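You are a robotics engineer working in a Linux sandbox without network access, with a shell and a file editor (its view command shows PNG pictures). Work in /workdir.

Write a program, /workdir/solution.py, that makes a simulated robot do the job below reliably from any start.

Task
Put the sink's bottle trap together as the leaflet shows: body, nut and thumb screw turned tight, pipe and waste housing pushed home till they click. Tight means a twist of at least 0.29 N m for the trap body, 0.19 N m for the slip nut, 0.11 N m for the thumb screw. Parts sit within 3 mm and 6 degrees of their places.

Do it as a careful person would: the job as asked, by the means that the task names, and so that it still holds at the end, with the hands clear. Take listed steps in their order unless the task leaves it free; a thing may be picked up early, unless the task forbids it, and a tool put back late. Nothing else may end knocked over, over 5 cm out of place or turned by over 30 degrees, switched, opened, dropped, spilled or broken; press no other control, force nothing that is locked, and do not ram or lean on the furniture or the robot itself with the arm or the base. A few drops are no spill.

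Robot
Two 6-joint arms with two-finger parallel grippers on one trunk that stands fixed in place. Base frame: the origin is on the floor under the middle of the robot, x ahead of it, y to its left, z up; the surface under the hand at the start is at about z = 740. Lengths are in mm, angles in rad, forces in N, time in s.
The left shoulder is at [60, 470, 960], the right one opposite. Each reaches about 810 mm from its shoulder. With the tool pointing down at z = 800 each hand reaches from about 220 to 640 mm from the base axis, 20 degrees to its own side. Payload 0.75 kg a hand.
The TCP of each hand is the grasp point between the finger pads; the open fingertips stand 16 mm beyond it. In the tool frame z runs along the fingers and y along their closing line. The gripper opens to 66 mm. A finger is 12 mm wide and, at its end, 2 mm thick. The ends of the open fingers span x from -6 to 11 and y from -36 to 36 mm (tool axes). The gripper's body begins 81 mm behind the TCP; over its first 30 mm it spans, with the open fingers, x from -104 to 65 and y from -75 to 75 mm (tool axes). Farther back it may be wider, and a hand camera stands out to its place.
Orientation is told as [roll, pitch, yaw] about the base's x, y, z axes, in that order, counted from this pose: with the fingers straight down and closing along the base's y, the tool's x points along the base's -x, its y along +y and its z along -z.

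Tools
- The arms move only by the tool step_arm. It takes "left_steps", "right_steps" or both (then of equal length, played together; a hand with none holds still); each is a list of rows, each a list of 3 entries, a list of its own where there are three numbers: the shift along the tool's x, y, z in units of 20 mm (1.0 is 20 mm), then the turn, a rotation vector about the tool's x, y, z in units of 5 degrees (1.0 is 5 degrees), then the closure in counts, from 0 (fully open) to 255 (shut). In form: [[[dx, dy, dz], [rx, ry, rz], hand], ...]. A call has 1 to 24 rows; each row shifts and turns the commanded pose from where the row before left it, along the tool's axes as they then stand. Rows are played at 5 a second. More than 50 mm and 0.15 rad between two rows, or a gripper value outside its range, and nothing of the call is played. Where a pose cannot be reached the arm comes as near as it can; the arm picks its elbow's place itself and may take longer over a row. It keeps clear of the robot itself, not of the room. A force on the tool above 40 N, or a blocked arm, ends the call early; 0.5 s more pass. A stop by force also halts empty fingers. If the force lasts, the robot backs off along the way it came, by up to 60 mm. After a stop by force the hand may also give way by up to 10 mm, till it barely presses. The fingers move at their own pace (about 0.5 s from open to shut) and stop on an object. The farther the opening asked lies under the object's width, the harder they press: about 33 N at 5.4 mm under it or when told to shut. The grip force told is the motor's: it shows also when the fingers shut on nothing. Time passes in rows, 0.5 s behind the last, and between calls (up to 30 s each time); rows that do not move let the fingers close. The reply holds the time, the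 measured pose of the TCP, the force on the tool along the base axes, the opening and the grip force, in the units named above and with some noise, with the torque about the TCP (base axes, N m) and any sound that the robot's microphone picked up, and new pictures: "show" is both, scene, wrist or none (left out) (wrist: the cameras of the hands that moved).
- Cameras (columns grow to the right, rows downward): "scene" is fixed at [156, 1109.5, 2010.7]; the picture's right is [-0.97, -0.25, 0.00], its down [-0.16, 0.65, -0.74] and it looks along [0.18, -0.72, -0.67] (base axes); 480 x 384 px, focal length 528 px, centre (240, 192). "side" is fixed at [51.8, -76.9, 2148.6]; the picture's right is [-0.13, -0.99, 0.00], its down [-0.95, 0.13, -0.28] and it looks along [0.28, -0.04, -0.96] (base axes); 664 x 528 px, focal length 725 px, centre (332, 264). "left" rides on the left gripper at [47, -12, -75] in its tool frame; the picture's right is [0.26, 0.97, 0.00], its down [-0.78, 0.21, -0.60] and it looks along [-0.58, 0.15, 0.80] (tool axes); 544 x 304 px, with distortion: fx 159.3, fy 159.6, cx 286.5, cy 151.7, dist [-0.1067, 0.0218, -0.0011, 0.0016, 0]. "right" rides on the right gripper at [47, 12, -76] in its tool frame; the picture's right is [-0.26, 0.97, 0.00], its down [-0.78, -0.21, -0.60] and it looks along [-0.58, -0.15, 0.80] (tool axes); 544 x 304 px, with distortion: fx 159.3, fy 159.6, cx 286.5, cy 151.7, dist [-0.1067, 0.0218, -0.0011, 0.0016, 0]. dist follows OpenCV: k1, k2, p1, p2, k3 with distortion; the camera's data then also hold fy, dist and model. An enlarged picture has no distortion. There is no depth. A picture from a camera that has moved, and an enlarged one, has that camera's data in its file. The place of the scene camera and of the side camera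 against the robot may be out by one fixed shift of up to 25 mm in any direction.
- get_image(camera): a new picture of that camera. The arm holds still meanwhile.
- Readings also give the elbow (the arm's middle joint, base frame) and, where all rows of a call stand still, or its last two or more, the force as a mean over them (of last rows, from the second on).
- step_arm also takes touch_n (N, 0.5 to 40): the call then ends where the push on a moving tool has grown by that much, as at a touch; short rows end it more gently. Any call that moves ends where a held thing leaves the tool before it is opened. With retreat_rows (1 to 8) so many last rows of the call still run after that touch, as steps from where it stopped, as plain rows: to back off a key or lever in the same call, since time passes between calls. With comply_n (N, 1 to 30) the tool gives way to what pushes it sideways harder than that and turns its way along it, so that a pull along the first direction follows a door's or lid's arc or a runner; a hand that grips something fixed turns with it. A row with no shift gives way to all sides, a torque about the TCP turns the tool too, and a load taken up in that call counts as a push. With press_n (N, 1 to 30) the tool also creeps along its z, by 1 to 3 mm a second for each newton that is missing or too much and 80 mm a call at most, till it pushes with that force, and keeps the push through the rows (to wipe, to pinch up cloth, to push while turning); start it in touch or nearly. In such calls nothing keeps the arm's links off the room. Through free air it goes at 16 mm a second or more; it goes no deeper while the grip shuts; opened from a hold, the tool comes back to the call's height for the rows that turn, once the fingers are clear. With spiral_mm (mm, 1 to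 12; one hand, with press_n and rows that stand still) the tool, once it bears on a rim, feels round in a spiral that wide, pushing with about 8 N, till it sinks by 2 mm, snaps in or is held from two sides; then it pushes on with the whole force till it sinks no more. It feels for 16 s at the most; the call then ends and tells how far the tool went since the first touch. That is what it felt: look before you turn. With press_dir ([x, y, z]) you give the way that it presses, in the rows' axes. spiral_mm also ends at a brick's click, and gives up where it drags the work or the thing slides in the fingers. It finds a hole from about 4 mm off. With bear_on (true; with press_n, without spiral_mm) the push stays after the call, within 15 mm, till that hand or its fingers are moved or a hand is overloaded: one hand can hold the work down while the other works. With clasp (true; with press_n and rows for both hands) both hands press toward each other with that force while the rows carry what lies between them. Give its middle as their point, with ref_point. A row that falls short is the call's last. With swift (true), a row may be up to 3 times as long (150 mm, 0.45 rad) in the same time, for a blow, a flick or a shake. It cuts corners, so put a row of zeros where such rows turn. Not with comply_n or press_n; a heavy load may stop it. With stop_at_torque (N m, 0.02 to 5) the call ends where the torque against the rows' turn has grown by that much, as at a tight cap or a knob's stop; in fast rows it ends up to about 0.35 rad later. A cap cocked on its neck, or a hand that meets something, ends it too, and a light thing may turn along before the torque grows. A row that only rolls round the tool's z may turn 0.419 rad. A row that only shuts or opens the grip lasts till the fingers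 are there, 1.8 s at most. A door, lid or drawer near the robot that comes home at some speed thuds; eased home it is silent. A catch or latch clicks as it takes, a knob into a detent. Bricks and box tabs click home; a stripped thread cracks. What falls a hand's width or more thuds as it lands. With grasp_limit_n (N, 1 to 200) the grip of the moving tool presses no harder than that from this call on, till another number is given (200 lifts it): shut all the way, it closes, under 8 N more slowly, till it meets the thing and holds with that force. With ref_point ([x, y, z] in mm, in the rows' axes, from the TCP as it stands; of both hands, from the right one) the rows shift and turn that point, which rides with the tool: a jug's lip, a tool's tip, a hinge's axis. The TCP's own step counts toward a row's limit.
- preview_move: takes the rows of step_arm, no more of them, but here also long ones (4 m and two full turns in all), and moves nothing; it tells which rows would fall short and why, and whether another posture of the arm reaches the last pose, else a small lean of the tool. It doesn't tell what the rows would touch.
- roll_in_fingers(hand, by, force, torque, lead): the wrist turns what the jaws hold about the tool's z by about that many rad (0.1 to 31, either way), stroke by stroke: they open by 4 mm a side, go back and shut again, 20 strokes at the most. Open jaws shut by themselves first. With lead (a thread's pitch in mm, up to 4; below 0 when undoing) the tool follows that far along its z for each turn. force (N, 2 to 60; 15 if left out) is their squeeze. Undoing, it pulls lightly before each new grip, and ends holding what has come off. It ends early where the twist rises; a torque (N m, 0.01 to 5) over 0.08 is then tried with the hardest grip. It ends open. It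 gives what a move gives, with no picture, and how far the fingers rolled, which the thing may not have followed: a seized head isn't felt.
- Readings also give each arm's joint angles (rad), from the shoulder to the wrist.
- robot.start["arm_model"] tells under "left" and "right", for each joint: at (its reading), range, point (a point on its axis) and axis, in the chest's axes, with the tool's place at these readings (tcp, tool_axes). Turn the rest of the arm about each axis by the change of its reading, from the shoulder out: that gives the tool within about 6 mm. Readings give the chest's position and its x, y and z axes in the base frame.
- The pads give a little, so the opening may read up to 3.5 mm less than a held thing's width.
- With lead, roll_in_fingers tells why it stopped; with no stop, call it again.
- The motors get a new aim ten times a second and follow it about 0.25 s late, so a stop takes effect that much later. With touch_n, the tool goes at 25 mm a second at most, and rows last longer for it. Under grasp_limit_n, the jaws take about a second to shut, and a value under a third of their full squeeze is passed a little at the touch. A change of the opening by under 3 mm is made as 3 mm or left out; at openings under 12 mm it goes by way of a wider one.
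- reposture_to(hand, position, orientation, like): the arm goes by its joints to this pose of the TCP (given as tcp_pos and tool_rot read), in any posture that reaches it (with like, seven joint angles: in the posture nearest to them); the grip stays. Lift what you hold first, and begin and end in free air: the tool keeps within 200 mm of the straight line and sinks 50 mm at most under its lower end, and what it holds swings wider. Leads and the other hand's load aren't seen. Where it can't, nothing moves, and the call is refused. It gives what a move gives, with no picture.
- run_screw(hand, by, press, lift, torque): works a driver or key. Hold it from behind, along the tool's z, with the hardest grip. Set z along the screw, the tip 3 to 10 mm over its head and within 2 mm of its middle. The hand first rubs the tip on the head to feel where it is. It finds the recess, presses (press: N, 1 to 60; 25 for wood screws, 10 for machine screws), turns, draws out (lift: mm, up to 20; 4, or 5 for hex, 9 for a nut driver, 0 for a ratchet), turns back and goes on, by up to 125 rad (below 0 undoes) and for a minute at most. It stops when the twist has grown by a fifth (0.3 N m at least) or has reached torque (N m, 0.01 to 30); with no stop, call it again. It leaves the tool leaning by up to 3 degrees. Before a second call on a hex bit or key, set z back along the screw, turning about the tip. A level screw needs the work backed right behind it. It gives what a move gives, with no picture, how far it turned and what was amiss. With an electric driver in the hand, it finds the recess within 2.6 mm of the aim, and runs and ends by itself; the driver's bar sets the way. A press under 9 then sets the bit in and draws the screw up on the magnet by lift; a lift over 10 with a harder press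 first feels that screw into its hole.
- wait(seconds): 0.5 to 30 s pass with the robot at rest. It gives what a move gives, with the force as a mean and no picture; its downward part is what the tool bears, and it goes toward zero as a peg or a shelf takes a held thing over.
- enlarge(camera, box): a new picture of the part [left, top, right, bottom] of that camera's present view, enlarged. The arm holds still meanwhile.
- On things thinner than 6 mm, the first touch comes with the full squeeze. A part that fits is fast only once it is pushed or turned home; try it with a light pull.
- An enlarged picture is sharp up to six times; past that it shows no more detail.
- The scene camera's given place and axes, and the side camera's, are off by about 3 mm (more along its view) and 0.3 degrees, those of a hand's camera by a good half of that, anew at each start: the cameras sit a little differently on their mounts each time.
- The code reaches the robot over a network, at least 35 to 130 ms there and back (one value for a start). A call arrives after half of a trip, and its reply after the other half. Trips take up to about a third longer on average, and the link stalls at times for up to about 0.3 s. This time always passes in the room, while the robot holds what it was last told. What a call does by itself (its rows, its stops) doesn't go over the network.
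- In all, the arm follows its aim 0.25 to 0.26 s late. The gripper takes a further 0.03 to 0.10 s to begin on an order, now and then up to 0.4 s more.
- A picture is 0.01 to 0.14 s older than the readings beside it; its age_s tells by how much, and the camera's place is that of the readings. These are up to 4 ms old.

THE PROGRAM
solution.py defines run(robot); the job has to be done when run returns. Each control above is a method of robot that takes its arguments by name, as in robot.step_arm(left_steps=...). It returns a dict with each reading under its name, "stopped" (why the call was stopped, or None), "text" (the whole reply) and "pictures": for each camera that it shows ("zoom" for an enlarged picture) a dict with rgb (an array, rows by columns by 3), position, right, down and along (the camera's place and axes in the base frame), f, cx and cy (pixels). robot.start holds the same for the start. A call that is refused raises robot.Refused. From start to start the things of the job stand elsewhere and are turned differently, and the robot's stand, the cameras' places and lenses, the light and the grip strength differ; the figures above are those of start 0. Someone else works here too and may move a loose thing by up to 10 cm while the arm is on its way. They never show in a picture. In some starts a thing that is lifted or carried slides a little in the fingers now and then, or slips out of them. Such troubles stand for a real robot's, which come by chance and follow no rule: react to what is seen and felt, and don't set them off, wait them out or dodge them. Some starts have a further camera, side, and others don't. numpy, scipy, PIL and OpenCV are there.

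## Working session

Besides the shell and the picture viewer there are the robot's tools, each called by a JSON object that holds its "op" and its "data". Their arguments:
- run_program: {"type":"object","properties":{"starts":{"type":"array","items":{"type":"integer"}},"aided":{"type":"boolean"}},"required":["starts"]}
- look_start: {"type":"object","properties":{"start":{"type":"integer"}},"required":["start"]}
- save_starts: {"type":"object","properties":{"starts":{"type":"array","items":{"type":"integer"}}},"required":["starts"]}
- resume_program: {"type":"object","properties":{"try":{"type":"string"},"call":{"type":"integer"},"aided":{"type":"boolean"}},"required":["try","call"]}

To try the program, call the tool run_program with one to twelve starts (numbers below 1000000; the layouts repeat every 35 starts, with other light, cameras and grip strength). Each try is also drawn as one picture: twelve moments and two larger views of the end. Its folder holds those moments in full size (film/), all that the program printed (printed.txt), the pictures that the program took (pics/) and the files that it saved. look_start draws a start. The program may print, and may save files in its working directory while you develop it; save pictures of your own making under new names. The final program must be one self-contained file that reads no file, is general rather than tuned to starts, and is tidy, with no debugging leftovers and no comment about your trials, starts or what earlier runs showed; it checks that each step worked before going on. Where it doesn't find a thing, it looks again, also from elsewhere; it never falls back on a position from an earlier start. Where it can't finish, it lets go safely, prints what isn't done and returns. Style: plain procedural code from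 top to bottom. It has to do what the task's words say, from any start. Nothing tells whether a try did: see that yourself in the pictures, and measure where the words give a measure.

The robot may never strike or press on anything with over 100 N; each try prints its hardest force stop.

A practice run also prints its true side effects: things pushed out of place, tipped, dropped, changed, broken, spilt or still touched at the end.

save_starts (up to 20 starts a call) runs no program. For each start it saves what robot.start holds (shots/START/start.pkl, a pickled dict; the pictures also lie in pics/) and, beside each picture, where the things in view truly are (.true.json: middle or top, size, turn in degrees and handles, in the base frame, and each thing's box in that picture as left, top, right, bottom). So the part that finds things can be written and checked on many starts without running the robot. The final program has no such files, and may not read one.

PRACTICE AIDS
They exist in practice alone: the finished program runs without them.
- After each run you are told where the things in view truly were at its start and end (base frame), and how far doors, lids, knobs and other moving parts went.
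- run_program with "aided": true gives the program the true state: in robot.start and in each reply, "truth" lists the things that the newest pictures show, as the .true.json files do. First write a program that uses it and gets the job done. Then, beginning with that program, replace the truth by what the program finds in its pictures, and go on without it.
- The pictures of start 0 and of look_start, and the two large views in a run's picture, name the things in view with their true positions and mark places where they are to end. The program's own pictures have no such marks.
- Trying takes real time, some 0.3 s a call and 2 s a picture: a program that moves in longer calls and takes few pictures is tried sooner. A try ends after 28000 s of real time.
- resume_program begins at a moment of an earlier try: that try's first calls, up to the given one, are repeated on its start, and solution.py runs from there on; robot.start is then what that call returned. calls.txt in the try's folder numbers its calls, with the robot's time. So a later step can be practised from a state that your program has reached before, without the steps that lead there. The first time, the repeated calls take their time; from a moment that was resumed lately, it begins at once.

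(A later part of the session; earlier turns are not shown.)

```bash
cd /workdir && cat src/4_motion.py src/5_looking.py
```

```text
# ---------------------------------------------------------------- moving

OPEN = 66.0
STAND_EDGE = np.array([205, 833])  # x and z of the upper front edge of the robot's own stand
PARKED = {hand: np.array([.1 * SIDE[hand], -.45, 1.8, 0, 1.79, 0]) for hand in HANDS}
JOINT_STIFFNESS = np.array([43, 265, 227, 10, 37, 10]) * 1e3  # N mm for each rad that a joint is off its aim

# The gripper behind its fingers, as balls in the tool frame: x, y, z, radius.
GRIPPER_BALLS = np.array(
    [(x, y, z, 15) for x in (-10, 12) for y in (-62, -31, 0, 31, 62) for z in (-94, -112)]
    + [(-84, 0, -104, 27), (-50, 0, -120, 22), (47, 0, -82, 18), (0, 0, -140, 34), (0, 0, -172, 34), (0, 0, -200, 38)],
    float)


class Trouble(Exception):
    """A step did not go as planned."""


class Lost(Trouble):
    """A part is not where it was believed to be."""

    def __init__(self, name):
        super().__init__(f"the {name} is not where it was")
        self.name = name


def arm_balls(hand, joints, width):
    """Centres and radii of balls that stand for the fingers, the gripper and the forearm."""
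    tool, _, places = chain(hand, joints + state.errors[ERROR_SLOT[hand]][:6])
    fingers = np.vstack(finger_points(width))
    centres = np.vstack([apply(tool, fingers), apply(tool, GRIPPER_BALLS[:, :3]), np.linspace(places[4], places[2], 7)[1:]])
    return apply(foot_pose(hand), centres), np.r_[np.zeros(len(fingers)), GRIPPER_BALLS[:, 3], [42] * 6]


def held_by(hand):
    return next((thing for thing in state.things.values() if thing.hand == hand), None)


def distance_to(thing, points):
    """Distance from points to the drums that enclose the thing."""
    distances, local = [], apply(inv(pose_of(thing)), points)
    for to_piece, drums in thing.shape.drums:
        x, y, z = apply(to_piece, local).T[:, :, None]
        out = np.array([np.hypot(x, y) - drums[:, 0], np.maximum(z - drums[:, 2], drums[:, 1] - z)])
        distances.append(norm(np.maximum(out, 0), axis=0) + np.minimum(out.max(0), 0))
    return np.hstack(distances).min(1)


def clearance(hand, joints, width=None, spare=(), at_work=False):
    """The least room between an arm with its load and the board, the leaflet, the things and the robot.

    At work, the load is not counted and the fingers may come right down to the table."""
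    centres, radii = arm_balls(hand, joints, state.width[hand] if width is None else width)
    load = held_by(hand)
    if load and not at_work:
        points = apply(tool_pose(hand, joints) @ own_pose(load), load.shape.hull)
        centres, radii = np.vstack([centres, points]), np.r_[radii, np.zeros(len(points))]
    floor = BOARD_TOP + (43 if "bowl" in state.things else state.shapes["bowl"].height)
    room = centres[:, 2] - (np.where(radii == 0, TABLE_TOP - 50, BOARD_TOP) if at_work else floor)
    beyond = centres[:, 0] - state.leaflet_x - .36 * (np.minimum(centres[:, 2], 1005) - TABLE_TOP)
    room = np.minimum(room, np.maximum.reduce([-beyond, centres[:, 2] - 1010, state.leaflet_y - centres[:, 1]]))
    room = np.minimum(room, norm(np.maximum(centres[:, ::2] - STAND_EDGE, 0), axis=1))
    ahead, aside, _ = apply(inv(state.board), centres).T
    room = np.minimum(room, np.maximum(TABLE_HALF + aside, -60 - ahead))  # A cabinet stands past the table's right end.
    for thing in state.things.values():
        if thing is not load and thing.name not in spare:
            if (norm(centres - middle_of(thing), axis=1) - radii).min() < thing.shape.size + 40:
                room = np.minimum(room, distance_to(thing, centres))
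    if "arm" not in spare:
        others, sizes = arm_balls(OTHER[hand], state.joints[OTHER[hand]], state.width[OTHER[hand]])
        room = np.minimum(room, (norm(centres[:, None] - others, axis=2) - sizes).min(1) - 5)
    return min((room - radii).min(), 40)


def note(reply):
    """Keeps the readings of a reply; the tool's pose gives the joints their last digits."""
    for hand in HANDS:
        roll, pitch, yaw = reply[hand + "_tool_rot"]
        turn = rot(Z * yaw) @ rot(Y * pitch) @ rot(X * roll) @ pointing(0)
        joints = np.array(reply[hand + "_joint angles"])[[0, 1, 3, 4, 5, 6]] * JOINT_SIGNS[hand]
        state.joints[hand] = joints_near(hand, joints, frame(turn, reply[hand + "_tcp_pos"]), 1)
        state.width[hand] = reply[hand + "_gripper_width"]
    state.reply = reply
    state.heard += "".join(line for line in reply["text"].splitlines() if line.startswith("heard"))


def order(hand, aim, control, /, **arguments):
    """Calls a control of the robot that is to leave the arm with this aim. Tells whether it got there."""
    try:
        note(control(**arguments))
    except state.robot.Refused as refusal:
        raise Trouble(f"a move was refused: {refusal}")
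    went = not state.reply["stopped"] and "out of reach" not in state.reply["text"]
    state.aim[hand] = aim if went else read_pose(hand, state.joints[hand])
    if "left the tool" in state.reply["text"] and held_by(hand):
        raise Lost(held_by(hand).name)
    return went


def play(hand, aims, **options):
    """Sends the arm's aim through these poses (as the motors read them). Tells whether it got through."""
    poses, rows, closure = [state.aim[hand]], [], int(round(255 * (1 - state.opening[hand] / OPEN)))
    for aim in aims:
        twist = twist_to(poses[-1], aim)
        only_rolls = norm(twist[3:] @ aim[:3, :2]) < 1e-9
        poses += between(poses[-1], aim, int(max(norm(twist[:3]) / 49, norm(twist[3:]) / (.41 if only_rolls else .147))) + 1)
    for before, after in zip(poses, poses[1:]):
        step = inv(before) @ after
        rows.append([np.round(step[:3, 3] / 20, 6).tolist(), np.round(np.degrees(rotvec(step)) / 5, 6).tolist(), closure])
    return all(order(hand, poses[:first + 25][-1], state.robot.step_arm, **{hand + "_steps": rows[first:first + 24]}, **options)
               for first in range(0, len(rows), 24))


def pause(hand, rows=1):
    play(hand, [state.aim[hand]] * rows)


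def joint_path(hand, corners, stride):
    """Joint readings along straight legs in joint space, easing in and out, each step a legal row."""
    dense = np.vstack([corners[:1]] + [np.linspace(a, b, 13)[1:] for a, b in zip(corners, corners[1:])])
    poses = [read_pose(hand, joints) for joints in dense]
    steps = [max(norm(a[:3, 3] - b[:3, 3]) / stride, norm(rotvec(inv(a) @ b)) / .125, np.abs(turn).max() / .2, 1e-6)
             for a, b, turn in zip(poses, poses[1:], np.diff(dense, axis=0))]
    gone = np.r_[0, np.cumsum(steps)]
    count = int(gone[-1] + 2.2)
    pace = np.minimum(1, .45 * np.minimum(np.arange(count) + 1, count - np.arange(count)))
    stops = np.cumsum(pace) / pace.sum() * gone[-1]
    return np.array([np.interp(stops, gone, column) for column in dense.T]).T


def raised(hand, joints, lift):
    """Joints with the tool this much higher, drawn in toward the shoulder if the reach asks for it."""
    pose = tool_pose(hand, joints)
    for back in (0, .3, .7, 1.2):
        higher = joints_for(hand, shift(lift * (Z - back * heading(joints[0]))) @ pose)
        if higher is not None and np.abs(higher - joints).max() < 1:
            return higher
    return joints - [0, lift / 500, 0, 0, 0, 0]


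def routes(hand, start, goal):
    """Ways for the joints to go, from the most direct to ever wider detours."""
    for a, b in ((0, 0), (40, 0), (0, 40), (40, 40), (110, 30), (30, 110), (110, 110), (230, 40), (40, 230), (230, 230)):
        yield [start, raised(hand, start, a), raised(hand, goal, b), goal]
    for lift in (60, 200):
        yield [start, raised(hand, start, lift), PARKED[hand], raised(hand, goal, lift), goal]
    chance = np.random.default_rng(0)
    for spread in np.linspace(.03, .25, 150):
        a, b = (raised(hand, end, chance.uniform(20, 200)) + chance.normal(0, spread, 6) for end in (start, goal))
        middle = (raised(hand, (a + b) / 2, chance.uniform(0, 200)) + spread * 4 * PARKED[hand]) / (1 + spread * 4)
        yield [start, *np.clip([a, middle, b], JOINT_LOW, JOINT_HIGH), goal]


def find_path(hand, goal):
    start = state.joints[hand]
    ends = [(tool_pose(hand, joints)[:3, 3], clearance(hand, joints)) for joints in (start, goal)]
    for route in map(np.array, routes(hand, start, goal)):
        if route[:, 4].min() < .1:  # The wrist passes through its straight pose only in the arm's own plane.
            route[1:-1, [3, 5]] = 0
        for joints in joint_path(hand, route, 15):
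            place = tool_pose(hand, joints)[:3, 3]
            if clearance(hand, joints) < min([22] + [room - 3 + .2 * norm(place - end) for end, room in ends]):
                break
        else:
            return joint_path(hand, route, 20 if held_by(hand) else 36)
    raise Trouble(f"the {hand} arm has no free way")


def movable(hand):
    """What can be moved out of this hand's way: the other arm, unless it has hold of something."""
    return ["arm"] if state.grip[OTHER[hand]] is None else []


def flip_wrist(hand, joints):
    """Takes the wrist through its straight pose to these joints; rows of poses tend to get stuck there."""
    pose = read_pose(hand, joints)
    return order(hand, pose, state.robot.reposture_to, hand=hand, position=pose[:3, 3].tolist(),
                 orientation=Rotation.from_matrix(pose[:3, :3] @ pointing(0).T).as_euler("xyz").tolist(),
                 like=np.insert(joints * JOINT_SIGNS[hand], 2, 0).tolist())


def follow(hand, path):
    path = [state.joints[hand], *(joints for joints in path if abs(joints[4]) > .24), path[-1]]
    for index, (_, leg) in enumerate(itertools.groupby(path, lambda joints: joints[4] > 0)):
        leg = list(leg)
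        if index and not flip_wrist(hand, leg[0]) or not play(hand, [read_pose(hand, joints) for joints in leg]):
            raise Trouble(f"the {hand} arm was stopped on its way")


def park(hand):
    if np.abs(state.joints[hand] - PARKED[hand]).max() > .2:
        follow(hand, find_path(hand, PARKED[hand]))


def travel(hand, goal):
    """Takes an arm to these joints through free air. The other one makes way unless it has hold of something."""
    if movable(hand):
        park(OTHER[hand])
    follow(hand, find_path(hand, goal))


def slide(hand, vector, stride=8.0, **options):
    """Shifts the arm's aim along a straight line without turning it."""
    count = int(norm(vector) / stride) + 1
    return play(hand, [shift(vector * (k + 1) / count) @ state.aim[hand] for k in range(count)], **options)


def start_up(robot):
    state.robot, state.joints, state.width, state.heard, state.drag = robot, {}, {}, "", .1
    note(robot.start)
    state.lens = robot.start["pictures"]
    state.aim = {hand: read_pose(hand, state.joints[hand]) for hand in HANDS}
    state.mount = {hand: inv(state.aim[hand]) @ picture_pose(state.lens[hand]) for hand in HANDS}
    state.opening, state.grip = dict.fromkeys(HANDS, OPEN), dict.fromkeys(HANDS)
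    state.errors, state.errors_cov = np.zeros(36), np.diag(ERROR_SPREAD ** 2)
    state.things, state.sighted, state.wood, state.done = {}, [], {}, []
    state.shapes, state.holds, state.on_pegs = dict(SHAPES), dict(HOLDS), set(RINGS)
    state.board, state.leaflet_x, state.leaflet_y = shift([450, 0, BOARD_TOP]), 570, -1000


# ---------------------------------------------------------------- looking

# Views of a part: the turn of the line of sight from the arm's bearing, its tilt and the hand's roll.
VIEWS_ROUND = ((0, .3, 0), (.6, .7, 1.3), (-.6, .7, -1.3), (0, .1, -2.5), (1.3, .9, 0), (-1.3, .9, 0), (PI, .3, 2.3))
NUDGED = [5, 5, 1, .02, .02, .1]
SHOVED = [4, 4, .3, .008, .008, .1]
SLID = [2, 1, 3, .04, .12, .08]
SETTLED = [3, 3, 3, .06, .06, .2]
PINCHED = [3, 1, .7, .15, .15, .1]


def viewing_pose(hand, target, distance, yaw, tilt, spin, inward=.15):
    """The tool pose from which its camera sees the target past the fingers, looking along yaw and tilt."""
    camera = camera_mount(hand)[:3, 3]
    sight = unit(Z - inward * unit(camera * [1, 1, 0]))
    turn = pointing(yaw, tilt, spin) @ swing(sight, Z)
    return frame(turn, target - turn @ (camera + distance * sight))


def nearer_hand(place):
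    """The hand that is to look at a place: the nearer one, unless only the other one is empty."""
    return min(HANDS, key=lambda hand: reach(hand, place) + 330 * bool(state.grip[hand]))


def overviews(hand, places):
    """Pictures from high above, each of about 450 by 230 mm of the table, round those places that can be seen so."""
    views = []
    for place in places:
        target = np.r_[place[:2], BOARD_TOP]
        yaw = bearing(hand, target)
        for tilt in np.arange(0, 1, .1):
            joints = joints_for(hand, viewing_pose(hand, target, 400, yaw, tilt, yaw + .26 * SIDE[hand], .06))
            if joints is not None and clearance(hand, joints, spare=movable(hand)) > 30:
                travel(hand, joints)
                views.append(snapshot(hand, [170, 0, 404, 131]))
                break
    return views


def face(hand, target, wish, distance=180):
    """Brings the hand's camera to the free place nearest to the wished view of a point."""
    offsets = sorted(itertools.product(range(-4, 5), range(-3, 5), range(-3, 4), range(4)), key=norm)
    for offset in offsets:
        turn, tilt, spin, farther = np.r_[wish, distance] + np.multiply(offset, [.3, .15, .5, 25])
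        joints = joints_for(hand, viewing_pose(hand, target, farther, bearing(hand, target) + turn, tilt, spin))
        if joints is not None and joints[4] > 0 and clearance(hand, joints, spare=movable(hand)) > 28:
            return travel(hand, joints)
    raise Trouble("a part cannot be looked at closely")


def picture_of(hand, place, radius):
    return snapshot(hand, box_around(hand, place + radius * np.vstack([np.eye(3), -np.eye(3)])))


def picture_with(hand, names, margin=10):
    points = np.vstack([apply(pose_of(state.things[name]), state.things[name].shape.hull) for name in names])
    return snapshot(hand, box_around(hand, np.vstack([points + margin * way for way in (X, -X, Y, -Y)])))


def fits(thing, sighting):
    """Whether a sighting is to be trusted. Less is asked of the stack, whose joints are a little out of true."""
    return sighting.support > (.57 if thing.hand or thing.name == "bowl" else .62) and sighting.share > .2 and sighting.surprise < 30


def sight(view, name, spread=None, guesses=()):
    """Tells whether the picture shows the thing where it is believed, or within spread of that or of a guess.
    Keeps what it shows."""
    thing = state.things[name]
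    others = [other for other in state.things.values() if other is not thing]
    sighting = match(view, thing, others)
    seen = fits(thing, sighting)
    for pose in [own_pose(thing), *guesses] if spread is not None else ():
        moved = new_thing(name, pose, spread, thing.hand)
        second = match(view, moved, others)
        if fits(moved, second) and (not seen or second.support > sighting.support + .03):
            thing, sighting, seen = moved, second, True
    if seen:
        state.things[name] = thing
        add_sighting(thing, sighting)
    return seen


def askew(pose, lean, offset):
    """The pose shifted by offset and tipped by lean toward each of eight sides."""
    return [pose @ frame(rot(lean * np.cross(Z, way)), offset * way) for way in map(heading, np.arange(8) * PI / 4)]


def set_level(thing):
    """A part found standing on the board or the table stands level there, which tells the arms' tilt."""
    pose = own_pose(thing)
    for level in [BOARD_TOP + PEG_HEIGHT] if thing.name in state.on_pegs else [BOARD_TOP, TABLE_TOP]:
        if angle(pose[:3, 2], Z) < .05 and abs(pose[2, 3] - level) < (15 if thing.name in state.on_pegs else 4):
            upright = frame(rot(np.cross(pose[:3, 2], Z)) @ pose[:3, :3], np.r_[pose[:2, 3], level])
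            thing.guess, thing.pivot = upright, apply(upright, thing.shape.middle)
            thing.twist, thing.spread = pose_gap(thing.shape, pose, upright), np.array([30, 30, .5, .01, .01, .2])
            adjust()


def identify(hand, place, names, views=2):
    """Looks closely at a place from several sides and keeps whichever of these parts lies there."""
    face(hand, place, VIEWS_ROUND[0], 150 + max(state.shapes[name].size for name in names))
    view = picture_of(hand, place, 35 + max(state.shapes[name].size for name in names))
    spots = [place + 25 * heading(k * PI / 2) for k in range(4)] if views > 2 else [place]
    for leans in (RESTS, dict.fromkeys(names, range(0, 181, 15))):
        found = [c for c in candidates(view, {name: leans[name] for name in names}, spots)
                 if c.merit > .2 and c.sighting.support > .67 and (views > 2 or is_vacant(c))]
        if found:
            break
    else:
        return False
    best = max(found, key=lambda c: c.merit * c.sighting.support ** 6)
    thing = state.things[best.name] = new_thing(best.name, best.pose, [30, 30, 30, .3, .3, .3])
    add_sighting(thing, best.sighting)
    for wish in VIEWS_ROUND[1:] if len(state.things) % 2 else VIEWS_ROUND[2:0:-1] + VIEWS_ROUND[3:]:
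        face(hand, middle_of(thing), wish)
        sight(picture_with(hand, [best.name], 25 if views > 2 else 10), best.name)
        if len(thing.sightings) >= views:
            break
    if len(thing.sightings) < 2:
        state.sighted.pop()
        del state.things[best.name]
        adjust()
        return False
    set_level(thing)
    return True


def is_vacant(candidate):
    """Whether a part could rest at the candidate's pose: on the table, before the leaflet and not inside another."""
    lowest = apply(candidate.pose, state.shapes[candidate.name].hull)[:, 2].min()
    x, y, _ = candidate.place
    return (TABLE_TOP - 12 < lowest < BOARD_TOP + 20 and abs(y - state.board[1, 3]) < TABLE_HALF - 60
            and (x < state.leaflet_x + 20 or y < state.leaflet_y)
            and all(norm((middle_of(thing) - candidate.place)[:2]) > 25 for thing in state.things.values()
                    if thing.name in RESTS))


def pick_out(views, names, rests, close_views=2):
    """Goes to the likeliest places in these pictures, best first, till all these parts are identified."""
    wanted = {name: RESTS[name][:rests] for name in names if name not in state.things}
    found = [c for view in views for c in candidates(view, wanted)]
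    tried = []
    for c in sorted(found, key=lambda c: -c.merit):
        missing = [name for name in names if name not in state.things]
        if (c.name in missing and c.merit > .08 and len(tried) < 3 + len(wanted) and (close_views > 2 or is_vacant(c))
                and all(norm((c.place - place)[:2]) > 20 for place in tried)):
            tried.append(c.place)
            identify(c.sighting.hand if close_views > 2 else nearer_hand(c.place), c.place, missing, close_views)
    return all(name in state.things for name in names)


def sweep(hand, offset=0):
    """Overviews of this hand's half of the table."""
    near, far = (40, 300) if hand == "left" else (-170, -430)
    return overviews(hand, np.array([(330, far), (490, far), (490, near), (330, near)]) + offset)


def search(names, rests=None, close_views=2, hands=HANDS):
    """Sweeps the table from changing places till these parts are found."""
    for offset in ((-50, 60), (60, -70), (0, 130)):
        if all(name in state.things for name in names):
            return
        pick_out([view for hand in hands for view in sweep(hand, offset)], names, rests, close_views)
    missing = [name for name in names if name not in state.things]
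    if missing:
        raise Trouble("cannot find the " + " and the ".join(missing))


def find_again(name, guesses=()):
    """Looks for a part that was not seen at its place: from other sides, then round that place, then everywhere."""
    place, seen = middle_of(state.things[name]), 0
    hand = nearer_hand(place)
    guesses = [*guesses, *(shift(14 * heading(k * PI / 3)) @ pose_of(state.things[name]) for k in range(6))]
    for wish in VIEWS_ROUND[:3]:
        face(hand, place, wish, 150 + state.shapes[name].size)
        seen += sight(picture_with(hand, [name], 25), name, None if seen else SETTLED, guesses)
        if seen == 2:
            return
    if name not in FIXTURES:
        state.on_pegs.discard(name)
        del state.things[name]
        pick_out(overviews(hand, [place - 60 * X, place + 60 * X]), [name], None)
        search([name])


def set_board(turn, ring):
    """Places the board by a ring on its peg, and behind it the room that the leaflet may take up."""
    state.board = frame(turn, middle_of(state.things[ring]) * [1, 1, 0] - turn @ [*FIXTURES[ring + " peg"], -BOARD_TOP])
    state.leaflet_x, state.leaflet_y = state.board[:2, 3] + [190, -80]


def locate_board():
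    """Places the board, its pegs and its block by the rings on the pegs."""
    known = np.array([FIXTURES[name + " peg"] for name in RINGS])
    seen = np.array([middle_of(state.things[name])[:2] for name in RINGS])
    pairs = sorted(itertools.combinations(range(3), 2), key=lambda p: -norm(known[p[0]] - known[p[1]]))
    for i, j in pairs:
        along = (seen[i] - seen[j]) / (known[i] - known[j])[1]
        if abs(norm(along) - 1) < .03 and abs(along[0]) < .1:
            break
    turn = rot(Z * np.arctan2(-along[0], along[1]))
    set_board(turn, RINGS[i])
    for name, place in FIXTURES.items():
        state.things[name] = new_thing(name, state.board @ shift([*place, 0]), [5, 5, 1, .005, .005, .03])


def survey():
    """Learns each arm's errors on a coloured ring, then finds the board and all the other parts."""
    views = {}
    for hand in HANDS:
        park(hand)
    for hand, ring in (("left", "washer"), ("right", "gasket")):
        views[hand] = sweep(hand)
        state.wood[hand] = wood_tint(views[hand])
        pick_out(views[hand], [ring], 1, len(VIEWS_ROUND))
        search([ring], 1, len(VIEWS_ROUND), [hand])
    set_board(np.eye(3), "gasket")
    pick_out(views["left"] + views["right"], list(RESTS), 1)
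    search(list(RESTS))
    far_hand = OTHER[state.things["bowl"].sightings[0].hand]
    for wish in VIEWS_ROUND[:2]:
        face(far_hand, middle_of(state.things["bowl"]), wish)
        sight(picture_with(far_hand, ["bowl"], 20), "bowl")
    locate_board()
```

```bash
cd /workdir && cat src/6_handling.py
```

```text
# ---------------------------------------------------------------- steering

HOVER, LOW_HOVER = 65.0, 38.0
FRICTION = np.array([8, 2, 2])  # The force that the joints' friction may feign: outward, sideways and upward.


def push_on(hand, way=-Z):
    return -np.dot(state.reply[hand + "_force"], way)


def approach_way(tool):
    """As near straight down as the fingers can go without moving along their closing line."""
    return unit(tool[2, 1] * tool[:3, 1] - Z)


def hover_height(hand, goal):
    """How high over a pose the tool can wait without stretching the arm."""
    way = approach_way(goal)
    return next((height for height in (HOVER, 55, 45) if strain(hand, shift(-height * way) @ goal) < 1), LOW_HOVER)


def come_over(hand, goal):
    """Brings the tool over a pose and some way down, which takes up the joints' slack, and sets it straight."""
    way, height = approach_way(goal), hover_height(hand, goal)
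    joints = joints_for(hand, shift(-height * way) @ goal)
    if joints is None:
        raise Trouble(f"the {hand} arm cannot reach its place")
    travel(hand, joints)
    slide(hand, .55 * (height - 25) * way)
    straighten(hand, goal)


def straighten(hand, goal):
    for _ in range(2):
        tool, way = tool_pose(hand), approach_way(goal)
        miss, turn = goal[:3, 3] - tool[:3, 3], rotvec(goal @ inv(tool))
        aside = miss - (miss @ way) * way
        if norm(turn) > .009 or norm(aside) > 3:
            aim = state.aim[hand]
            play(hand, [twisted(aim, np.r_[aside + 3 * way, turn] * part, aim[:3, 3]) for part in (.4, .7, 1)])


def steer(hand, tip, target, way=-Z, bear=5, narrow=12):
    """Brings a point of the tool to a target in short steps. Tells whether it got there before something
    pushed back by `bear` N.

    The elbow follows small corrections only as long as it keeps sliding the same way. For a larger one it is
    swung through its slack and back, which is left out on the last `narrow` mm."""
    wrist = apply(tool_pose(hand), -LINKS[5]) + target - apply(tool_pose(hand), tip) - 12 * way
    flow = unit(wrist - SHOULDER[hand]) @ way
    pushes, swings, waits = [], 0, 0
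    for _ in range(70):
        miss = target - apply(tool_pose(hand), tip)
        if miss @ way < .6:
            return True
        _, axes, places = chain(hand, state.joints[hand])
        downstream = np.sign(flow) * unit(np.cross(way, axes[1]))
        ahead = miss @ downstream
        across = miss - (miss @ way) * way - ahead * downstream
        if miss @ way > narrow and (swings == 0 or ahead < -.6 - 3 * abs(flow) and swings < 5):
            swing = np.sign(flow) * .022 * np.cross(axes[2], places[4] - places[2])
            correction = (ahead - .7) * downstream + .8 * across
            moves = [swing, swing + correction, swing + correction, swing / 2 + correction + way / 2, correction + way]
            swings += 1
        elif norm(across) > .75 and narrow - 4 < miss @ way < narrow + 9 and waits < 12:
            moves, waits = [np.clip(norm(across), 1, 1.5) * unit(across)], waits + 1
        else:
            step = np.clip(.35 * miss @ way, min(2, miss @ way), 8)
            moves = [step * way + np.clip(.9 * (ahead - .15), -.6 * abs(flow) * step, .4 * step) * downstream + .7 * across]
        pushes.append(push_on(hand, way))
        went = play(hand, [shift(move) @ state.aim[hand] for move in moves])
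        if not went or push_on(hand, way) > np.clip(np.median(pushes), 2, 5) + bear:
            return False
    return False


def creep(hand, tip, target, stride=4.0, free=0 * Z):
    """Shifts the aim, a little at a time, till a point of the tool has come as far as the target.
    Along the free direction the point may go as it likes."""
    way = unit(target - apply(tool_pose(hand), tip))
    for _ in range(20):
        miss = target - apply(tool_pose(hand), tip)
        miss -= (miss @ free) * free
        step = .8 * (miss - (miss @ way) * way) + np.clip(miss @ way, 1, stride) * way
        if miss @ way < .5 or not slide(hand, step, 20):
            return


def roll(hand, end, pace, lead=0.0, **options):
    """Rolls the wrist to this angle, by `pace` a row, advancing by `lead` a turn."""
    turn = end - read_joints(hand, state.aim[hand])[5]
    turns = np.linspace(0, turn, int(abs(turn) / pace) + 2)[1:]
    return play(hand, [state.aim[hand] @ frame(rot(Z * part), Z * lead * part / (2 * PI)) for part in turns], **options)


def wind(hand, turns):
    """Turns the joints' aims by these small angles."""
    joints = state.joints[hand]
    return play(hand, [twisted(state.aim[hand], jacobian(hand, joints) @ turns, read_pose(hand, joints)[:3, 3])])


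def bear_down(hand, force):
    """Winds the joints up so that the tool pushes straight down by this much more."""
    return wind(hand, -force * jacobian(hand, state.joints[hand])[2] / JOINT_STIFFNESS)


def ease_off(hand):
    """Unwinds the joints till the tool hardly pushes any more, so that it stays put when it is freed."""
    for _ in range(3):
        axes = rot(Z * state.joints[hand][0])
        force = state.reply[hand + "_force"] @ axes
        force = force - np.clip(force, -FRICTION, FRICTION)
        if norm(force) < 2.5:
            return
        wind(hand, axes @ (force * [.4, .4, .9]) @ jacobian(hand, state.joints[hand])[:3] / JOINT_STIFFNESS)


def press(hand, force):
    """Pushes straight down, harder and harder till this force is reached or something snaps in, and eases off."""
    spot = tool_pose(hand)[:3, 3]
    for _ in range(24):
        drift = tool_pose(hand)[:3, 3] - spot
        if "snap" in state.heard or push_on(hand) > force or drift[2] < -17:
            break
        if norm(drift[:2]) > 1.5:
            slide(hand, -.4 * drift * [1, 1, 0])
        if not bear_down(hand, np.clip(force - push_on(hand), 2, 5)):
            break
    ease_off(hand)


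def take_weight(hand, way=Z):
    """Winds the joints through their slack till the shoulder starts to lift. A plain lift would swing the tool."""
    start = state.joints[hand]
    rates = np.linalg.solve(jacobian(hand, start), np.r_[way, 0, 0, 0])
    turns = np.clip(2000 * rates, -1, 1) * [0, 0, .011, 0, .004, 0]
    for _ in range(12):
        turns[1] = -np.clip(.003 * (push_on(hand) + 3), .005, .02)
        wind(hand, turns)
        turns *= 0
        if state.joints[hand][1] < start[1] - .0015:
            return


def back_off(hand, distance=None, narrow=14):
    """Draws the tool back the way it came, with care over the first `narrow` mm."""
    tip, way = apply(tool_pose(hand), FINGERTIPS), -approach_way(tool_pose(hand))
    distance = distance or hover_height(hand, tool_pose(hand))
    take_weight(hand, way)
    creep(hand, FINGERTIPS, tip + narrow * way, 5)
    slide(hand, (distance - narrow) * way, 12)


# ---------------------------------------------------------------- grips

FINGERTIPS = np.array([1, -.7, 16.3])
# Where a part is held: piece, height on its axis, width there, how far the fingertips reach past that,
# and for a grip on a ring's wall that wall's radius.
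HOLDS = {"bowl": [(0, 38.5, 48.6, 4, 0), (0, 28.5, 58, 8, 0)],
         "seal": [(0, 0, 3.5, 1.2, 26.75), (0, 0, 3.5, 1.2, -26.75), (0, 1.5, 57, 6, 0)],
         "body": [(0, 72, 46.2, 6.5, 0), (0, 8, 57, 9, 0), (1, 44, 32.2, 7, 0)],
         "washer": [(0, 4.5, 4.1, 1.3, 18.45), (0, 4.5, 4.1, 1.3, -18.45)],
         "nut": [(0, 10, 55, 8, 0)],
         "pipe": [(0, 45, 32, 9, 0), (0, 80, 32, 5, 0), (0, 10, 32, 7, 0)],
         "housing": [(0, 31.5, 57, 9, 0)],
         "gasket": [(0, 0, 6.5, 1.2, 25.25), (0, 0, 6.5, 1.2, -25.25), (0, 2, 57, 6, 0)],
         "strainer": [(0, 10.3, 58, 4, 0)],
         "screw": [(0, 31, 24, 5.5, 0)]}


def cheapest(options):
    return min(options, key=lambda option: option.cost, default=Record(cost=np.inf))


def grips(name, pitches):
    """Ways to hold a part, the fingers pitched by these angles from its axis."""
    thing, found = state.things[name], []
    pose = pose_of(thing)
    for rank, (piece, height, width, bite, wall) in enumerate(state.holds[name]):
        place = thing.shape.pieces[piece][1] @ shift(Z * height)
        up, pad = (pose @ place)[2], FINGERTIPS - bite * Z
        for spin, pitch in itertools.product(np.arctan2(up[1], up[0]) + np.arange(24) * PI / 12, pitches):
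            grip = place @ frame(pointing(spin, pitch)) @ shift(wall * Y)
            if wall:  # A leaning ring is taken at its high side, the fingers leaning half as much.
                if (pose @ grip)[2, 3] - up[3] < abs(wall) * norm(up[:2]) - 1.2:
                    continue
                grip = grip @ frame(rot(X * (pose @ grip)[2, 1] / 2))
            grip = grip @ shift(-pad)
            tool = pose @ grip
            tilt, slant = angle(tool[:3, 2], -Z), abs(tool[2, 1])
            if tilt < 1.1 and slant < .51:
                found.append(Record(pose=grip, pad=pad, width=width, opening=min(OPEN, width + (10 if wall else 18)),
                                    bite=bite, wall=wall, rank=rank,
                                    cost=.3 * rank + tilt ** 2 + 2 * slant + (8 if wall else .4) * min(abs(pitch), .7) ** 2))
    return found


def strain(hand, tool):
    """How awkward a pose is for an arm: stretched, with a straight wrist or with its roll near the end."""
    joints = joints_for(hand, tool)
    if joints is None or joints[4] < .3 or joints[2] < .5 or abs(joints[5]) > 2.9:
        return np.inf
    return 1.5 * max(0, 1.15 - joints[2]) + .1 / joints[4] + 15 * max(0, .45 - joints[4]) + .03 * joints[5] ** 2


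def room_for(hand, tool, opening, *names):
    """How easily the tool can come down to this pose at a part: a cost, infinite if it cannot."""
    path = [shift(-height * approach_way(tool)) @ tool for height in (0, 20, LOW_HOVER + 4)]
    if max(strain(hand, pose) for pose in path) == np.inf:
        return np.inf
    spare = [*names, names[0] + " peg", *movable(hand)]
    room = min(clearance(hand, joints_for(hand, pose), opening, spare, True) for pose in path)
    return 2 / room + strain(hand, tool) if room > 2.5 else np.inf


def on_peg(name):
    """Whether the part is a flat ring that a peg fills, so that no finger gets inside it."""
    pose = pose_of(state.things[name])
    return name in ("seal", "gasket") and angle(pose[:3, 2], Z) < .05 and 5 < pose[2, 3] - BOARD_TOP < 16


def ground_under(points):
    on_board = (np.abs(apply(inv(state.board), points)[:, :2]) < BOARD_HALF + 4).all(1)
    return np.where(on_board, BOARD_TOP, TABLE_TOP)


def usable_grips(hand, name, pitches):
    """The grips that this hand can take on the part as it lies, the easiest first."""
    thing, usable = state.things[name], []
    if thing.hand:
        state.grip[thing.hand].pose = inv(own_pose(thing))
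        return [state.grip[hand]] if hand == thing.hand else []
    spare = ["bowl"] if norm((middle_of(thing) - middle_of(state.things["bowl"]))[:2]) < 25 else []
    for grip in grips(name, pitches):
        tool = pose_of(thing) @ grip.pose
        # A peg has ribs along the board's diagonals.
        if on_peg(name) and np.abs(tool[:3, 1] @ state.board[:3, :2]).max() < .96:
            continue
        if name in RINGS and on_peg(name) == bool(grip.wall) or strain(hand, tool) == np.inf:
            continue
        fingers = apply(tool, np.vstack(finger_points(grip.width + 2) + finger_points(grip.opening)))
        lift = max(0, (ground_under(fingers) - fingers[:, 2]).max() + (-1.5 if grip.wall else 1.5))
        if lift < 1.5 + grip.bite / 3 and (grip.wall or distance_to(thing, fingers + lift * Z).min() > 0):
            grip.pose, grip.pad = grip.pose @ shift(lift * tool[2, :3]), grip.pad - lift * tool[2, :3]
            room = room_for(hand, pose_of(thing) @ grip.pose, grip.opening, name, *spare)
            if room == np.inf:
                grip.opening = grip.width + 6
                room = 1 + room_for(hand, pose_of(thing) @ grip.pose, grip.width + 2, name, *spare)
            grip.hand, grip.cost = hand, grip.cost + room
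            usable.append(grip)
    return sorted((grip for grip in usable if grip.cost < np.inf), key=lambda grip: grip.cost)


def set_fingers(hand, opening, force=200):
    state.opening[hand] = opening
    play(hand, [state.aim[hand]] * 3, grasp_limit_n=force)


def check(hand, name, spread, guesses=()):
    """Looks at a thing from where the hand is, and raises Lost if it is not within spread of its place."""
    if not any(sight(picture_with(hand, [name], margin), name, spread, guesses) for margin in (10, 25)):
        raise Lost(name)


def held_spread(hand):
    return PINCHED if state.grip[hand].wall else SLID


def check_held(hand, name):
    """The same for a thing in the fingers, where it may have swung. A squashed ring can only be felt."""
    grip = state.grip[hand]
    if name not in RINGS or state.width[hand] > grip.width - 7:
        if not sight(picture_with(hand, [name]), name, held_spread(hand)):
            swung = [twisted(own_pose(state.things[name]), np.r_[0, 0, 0, turn * Y], grip.pad) for turn in (-.7, -.35, .35, .7)]
            check(hand, name, 2 * np.array(held_spread(hand)), swung)


def grasp(hand, name, grip):
    """Brings the fingers round a part, with two looks on the way, and shuts them gently."""
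    state.opening[hand] = grip.opening
    come_over(hand, pose_of(state.things[name]) @ grip.pose)
    for short in (22, 0):
        check(hand, name, NUDGED)
        goal = pose_of(state.things[name]) @ grip.pose
        steer(hand, grip.pad, apply(goal, grip.pad) - short * approach_way(goal), approach_way(goal), 2.5 if grip.wall and not short else 5)
    if norm(apply(goal, grip.pad) - apply(tool_pose(hand), grip.pad)) > 5:
        back_off(hand)
        raise Trouble(f"the fingers did not get round the {name}")
    if not grip.wall:
        set_fingers(hand, grip.width - 7, 3)
    state.grip[hand] = grip


def attach(name, hand, spread):
    """From now on the thing is believed to move with this hand, or with none."""
    pose = pose_of(state.things[name])
    state.things[name] = new_thing(name, inv(tool_pose(hand)) @ pose if hand else pose, spread, hand)


def take(hand, name, grip):
    grasp(hand, name, grip)
    set_fingers(hand, max(grip.width - 12, 0))
    attach(name, hand, held_spread(hand))


def pick(hand, name, grip):
    if not held_by(hand):
        take(hand, name, grip)
        state.on_pegs.discard(name)
        back_off(hand)
        check_held(hand, name)


def unseat(hand, name, grip):
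    """Sets a rubber ring half off its peg, where its wall can be reached. Held from outside it would squash."""
    grasp(hand, name, grip)
    tool, seat = tool_pose(hand), pose_of(state.things[name])
    way = unit(np.cross(tool[:3, 1], Z))
    way *= np.sign(way @ (SHOULDER[hand] - tool[:3, 3]))
    set_fingers(hand, grip.width - 7.5, 9)
    take_weight(hand)
    for _ in range(7):
        moved = apply(tool_pose(hand), FINGERTIPS) - apply(tool, FINGERTIPS)
        if moved[2] > 7 or state.width[hand] < grip.width - 3.5:  # The ring gives once it is clear of the peg.
            break
        slide(hand, 3 * Z - .5 * moved * [1, 1, 0])
    slide(hand, 4 * Z + 16 * way)
    set_fingers(hand, OPEN)
    state.grip[hand] = None
    back_off(hand)
    state.on_pegs.discard(name)
    state.things[name] = new_thing(name, shift(4 * way) @ seat, NUDGED)
    check(hand, name, [5, 5, 2, .08, .08, .1], askew(shift(-2 * Z) @ seat, .3, 8))


def let_go(hand):
    while held_by(hand):
        attach(held_by(hand).name, None, [2, 2, 2, .04, .04, .05])
    ease_off(hand)
    set_fingers(hand, state.grip[hand].opening)
    state.grip[hand] = None


def put_down(hand, name, pose):
    come_over(hand, pose @ inv(own_pose(state.things[name])))
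    check_held(hand, name)
    held = own_pose(state.things[name])
    goal = pose @ inv(held)
    straighten(hand, goal)
    steer(hand, held[:3, 3], pose[:3, 3] - Z, bear=3)
    let_go(hand)
    back_off(hand)
    state.things[name] = new_thing(name, pose, [3, 3, 1, .03, .03, .1])
    check(hand, name, [5, 5, 2, .08, .08, .15])


def room_round(points, spare):
    """The distance from each point to the nearest thing."""
    return np.min([distance_to(thing, points) for thing in state.things.values() if thing.name not in spare], 0)


def free_spots(name, cost, spare=()):
    """Places on the board with room for a part: (place, cost), the cheapest first."""
    spots = apply(state.board, [(x, y, 0) for x in np.arange(-130, 131, 10) for y in np.arange(-345, 346, 15)])
    costs = [cost(spot) + .02 * max(0, 65 - room) if room > 42 else np.inf
             for spot, room in zip(spots, room_round(spots + 12 * Z, (name, *spare)))]
    chosen = []
    for index in np.argsort(costs):
        if costs[index] < np.inf and len(chosen) < 20 and all(norm(spots[index] - spots[other]) > 35 for other in chosen):
            chosen.append(index)
    return [(spots[index], costs[index]) for index in chosen]


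def set_on(thing, grip, place, lean, yaw):
    """The thing's pose when it is tipped to this lean, turned by yaw and set on a place."""
    turn = pose_of(thing)[:3, :3]
    side = turn[:, 2] if abs(turn[2, 2]) < .98 else -turn @ grip.pose[:3, 2]
    turn = rot(Z * yaw) @ swing(turn[:, 2], np.sin(lean) * unit(side * [1, 1, 0]) + np.cos(lean) * Z) @ turn
    return frame(turn, place - np.r_[(turn @ thing.shape.middle)[:2], (thing.shape.hull @ turn[2]).min()])


def plan_move(hand, name, pitches, goals, lean=0.0, then=lambda pose: 0):
    """The cheapest way to take a part to one of these (place, cost), given what each pose will then cost."""
    thing, plans, possible = state.things[name], [], {}
    kinds = {(grip.rank, *np.round(grip.pose[2, :3], 1)): grip for grip in usable_grips(hand, name, pitches)[::-1]}
    for grip, (place, cost), yaw in itertools.product(kinds.values(), goals, np.arange(12) * PI / 6):
        pose = set_on(thing, grip, place, lean, yaw)
        tool = pose @ grip.pose
        cost += grip.cost + .6 * angle(tool[:3, 2], -Z) ** 2 + abs(pose[:3, 2] @ heading(bearing(WORKER, place)))
        cost += max(0, -tool[2, 0])  # From under the fingers the camera sees little of the place.
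        if abs(tool[2, 1]) < .51 and tool[2, 2] < -.4 and strain(hand, tool) < np.inf:
            plans.append(Record(hand=hand, grip=grip, pose=pose, cost=cost + strain(hand, tool)))
    for plan in sorted(plans, key=lambda plan: plan.cost)[:4000]:
        key = (*np.round(plan.pose[:2, 3] / 10), *np.round(3 * plan.pose[:2, 2]))
        if key not in possible and len(possible) < 20:
            gap = room_round(apply(plan.pose, thing.shape.hull), [name]).min() if len(goals) > 1 else 20
            if gap > 10 and room_for(hand, plan.pose @ plan.grip.pose, plan.grip.opening, name) < np.inf:
                plan.cost += 10 / gap + then(plan.pose)
                possible[key] = plan
    return cheapest(possible.values())


def move_part(name, plan):
    pick(plan.hand, name, plan.grip)
    put_down(plan.hand, name, plan.pose)
```

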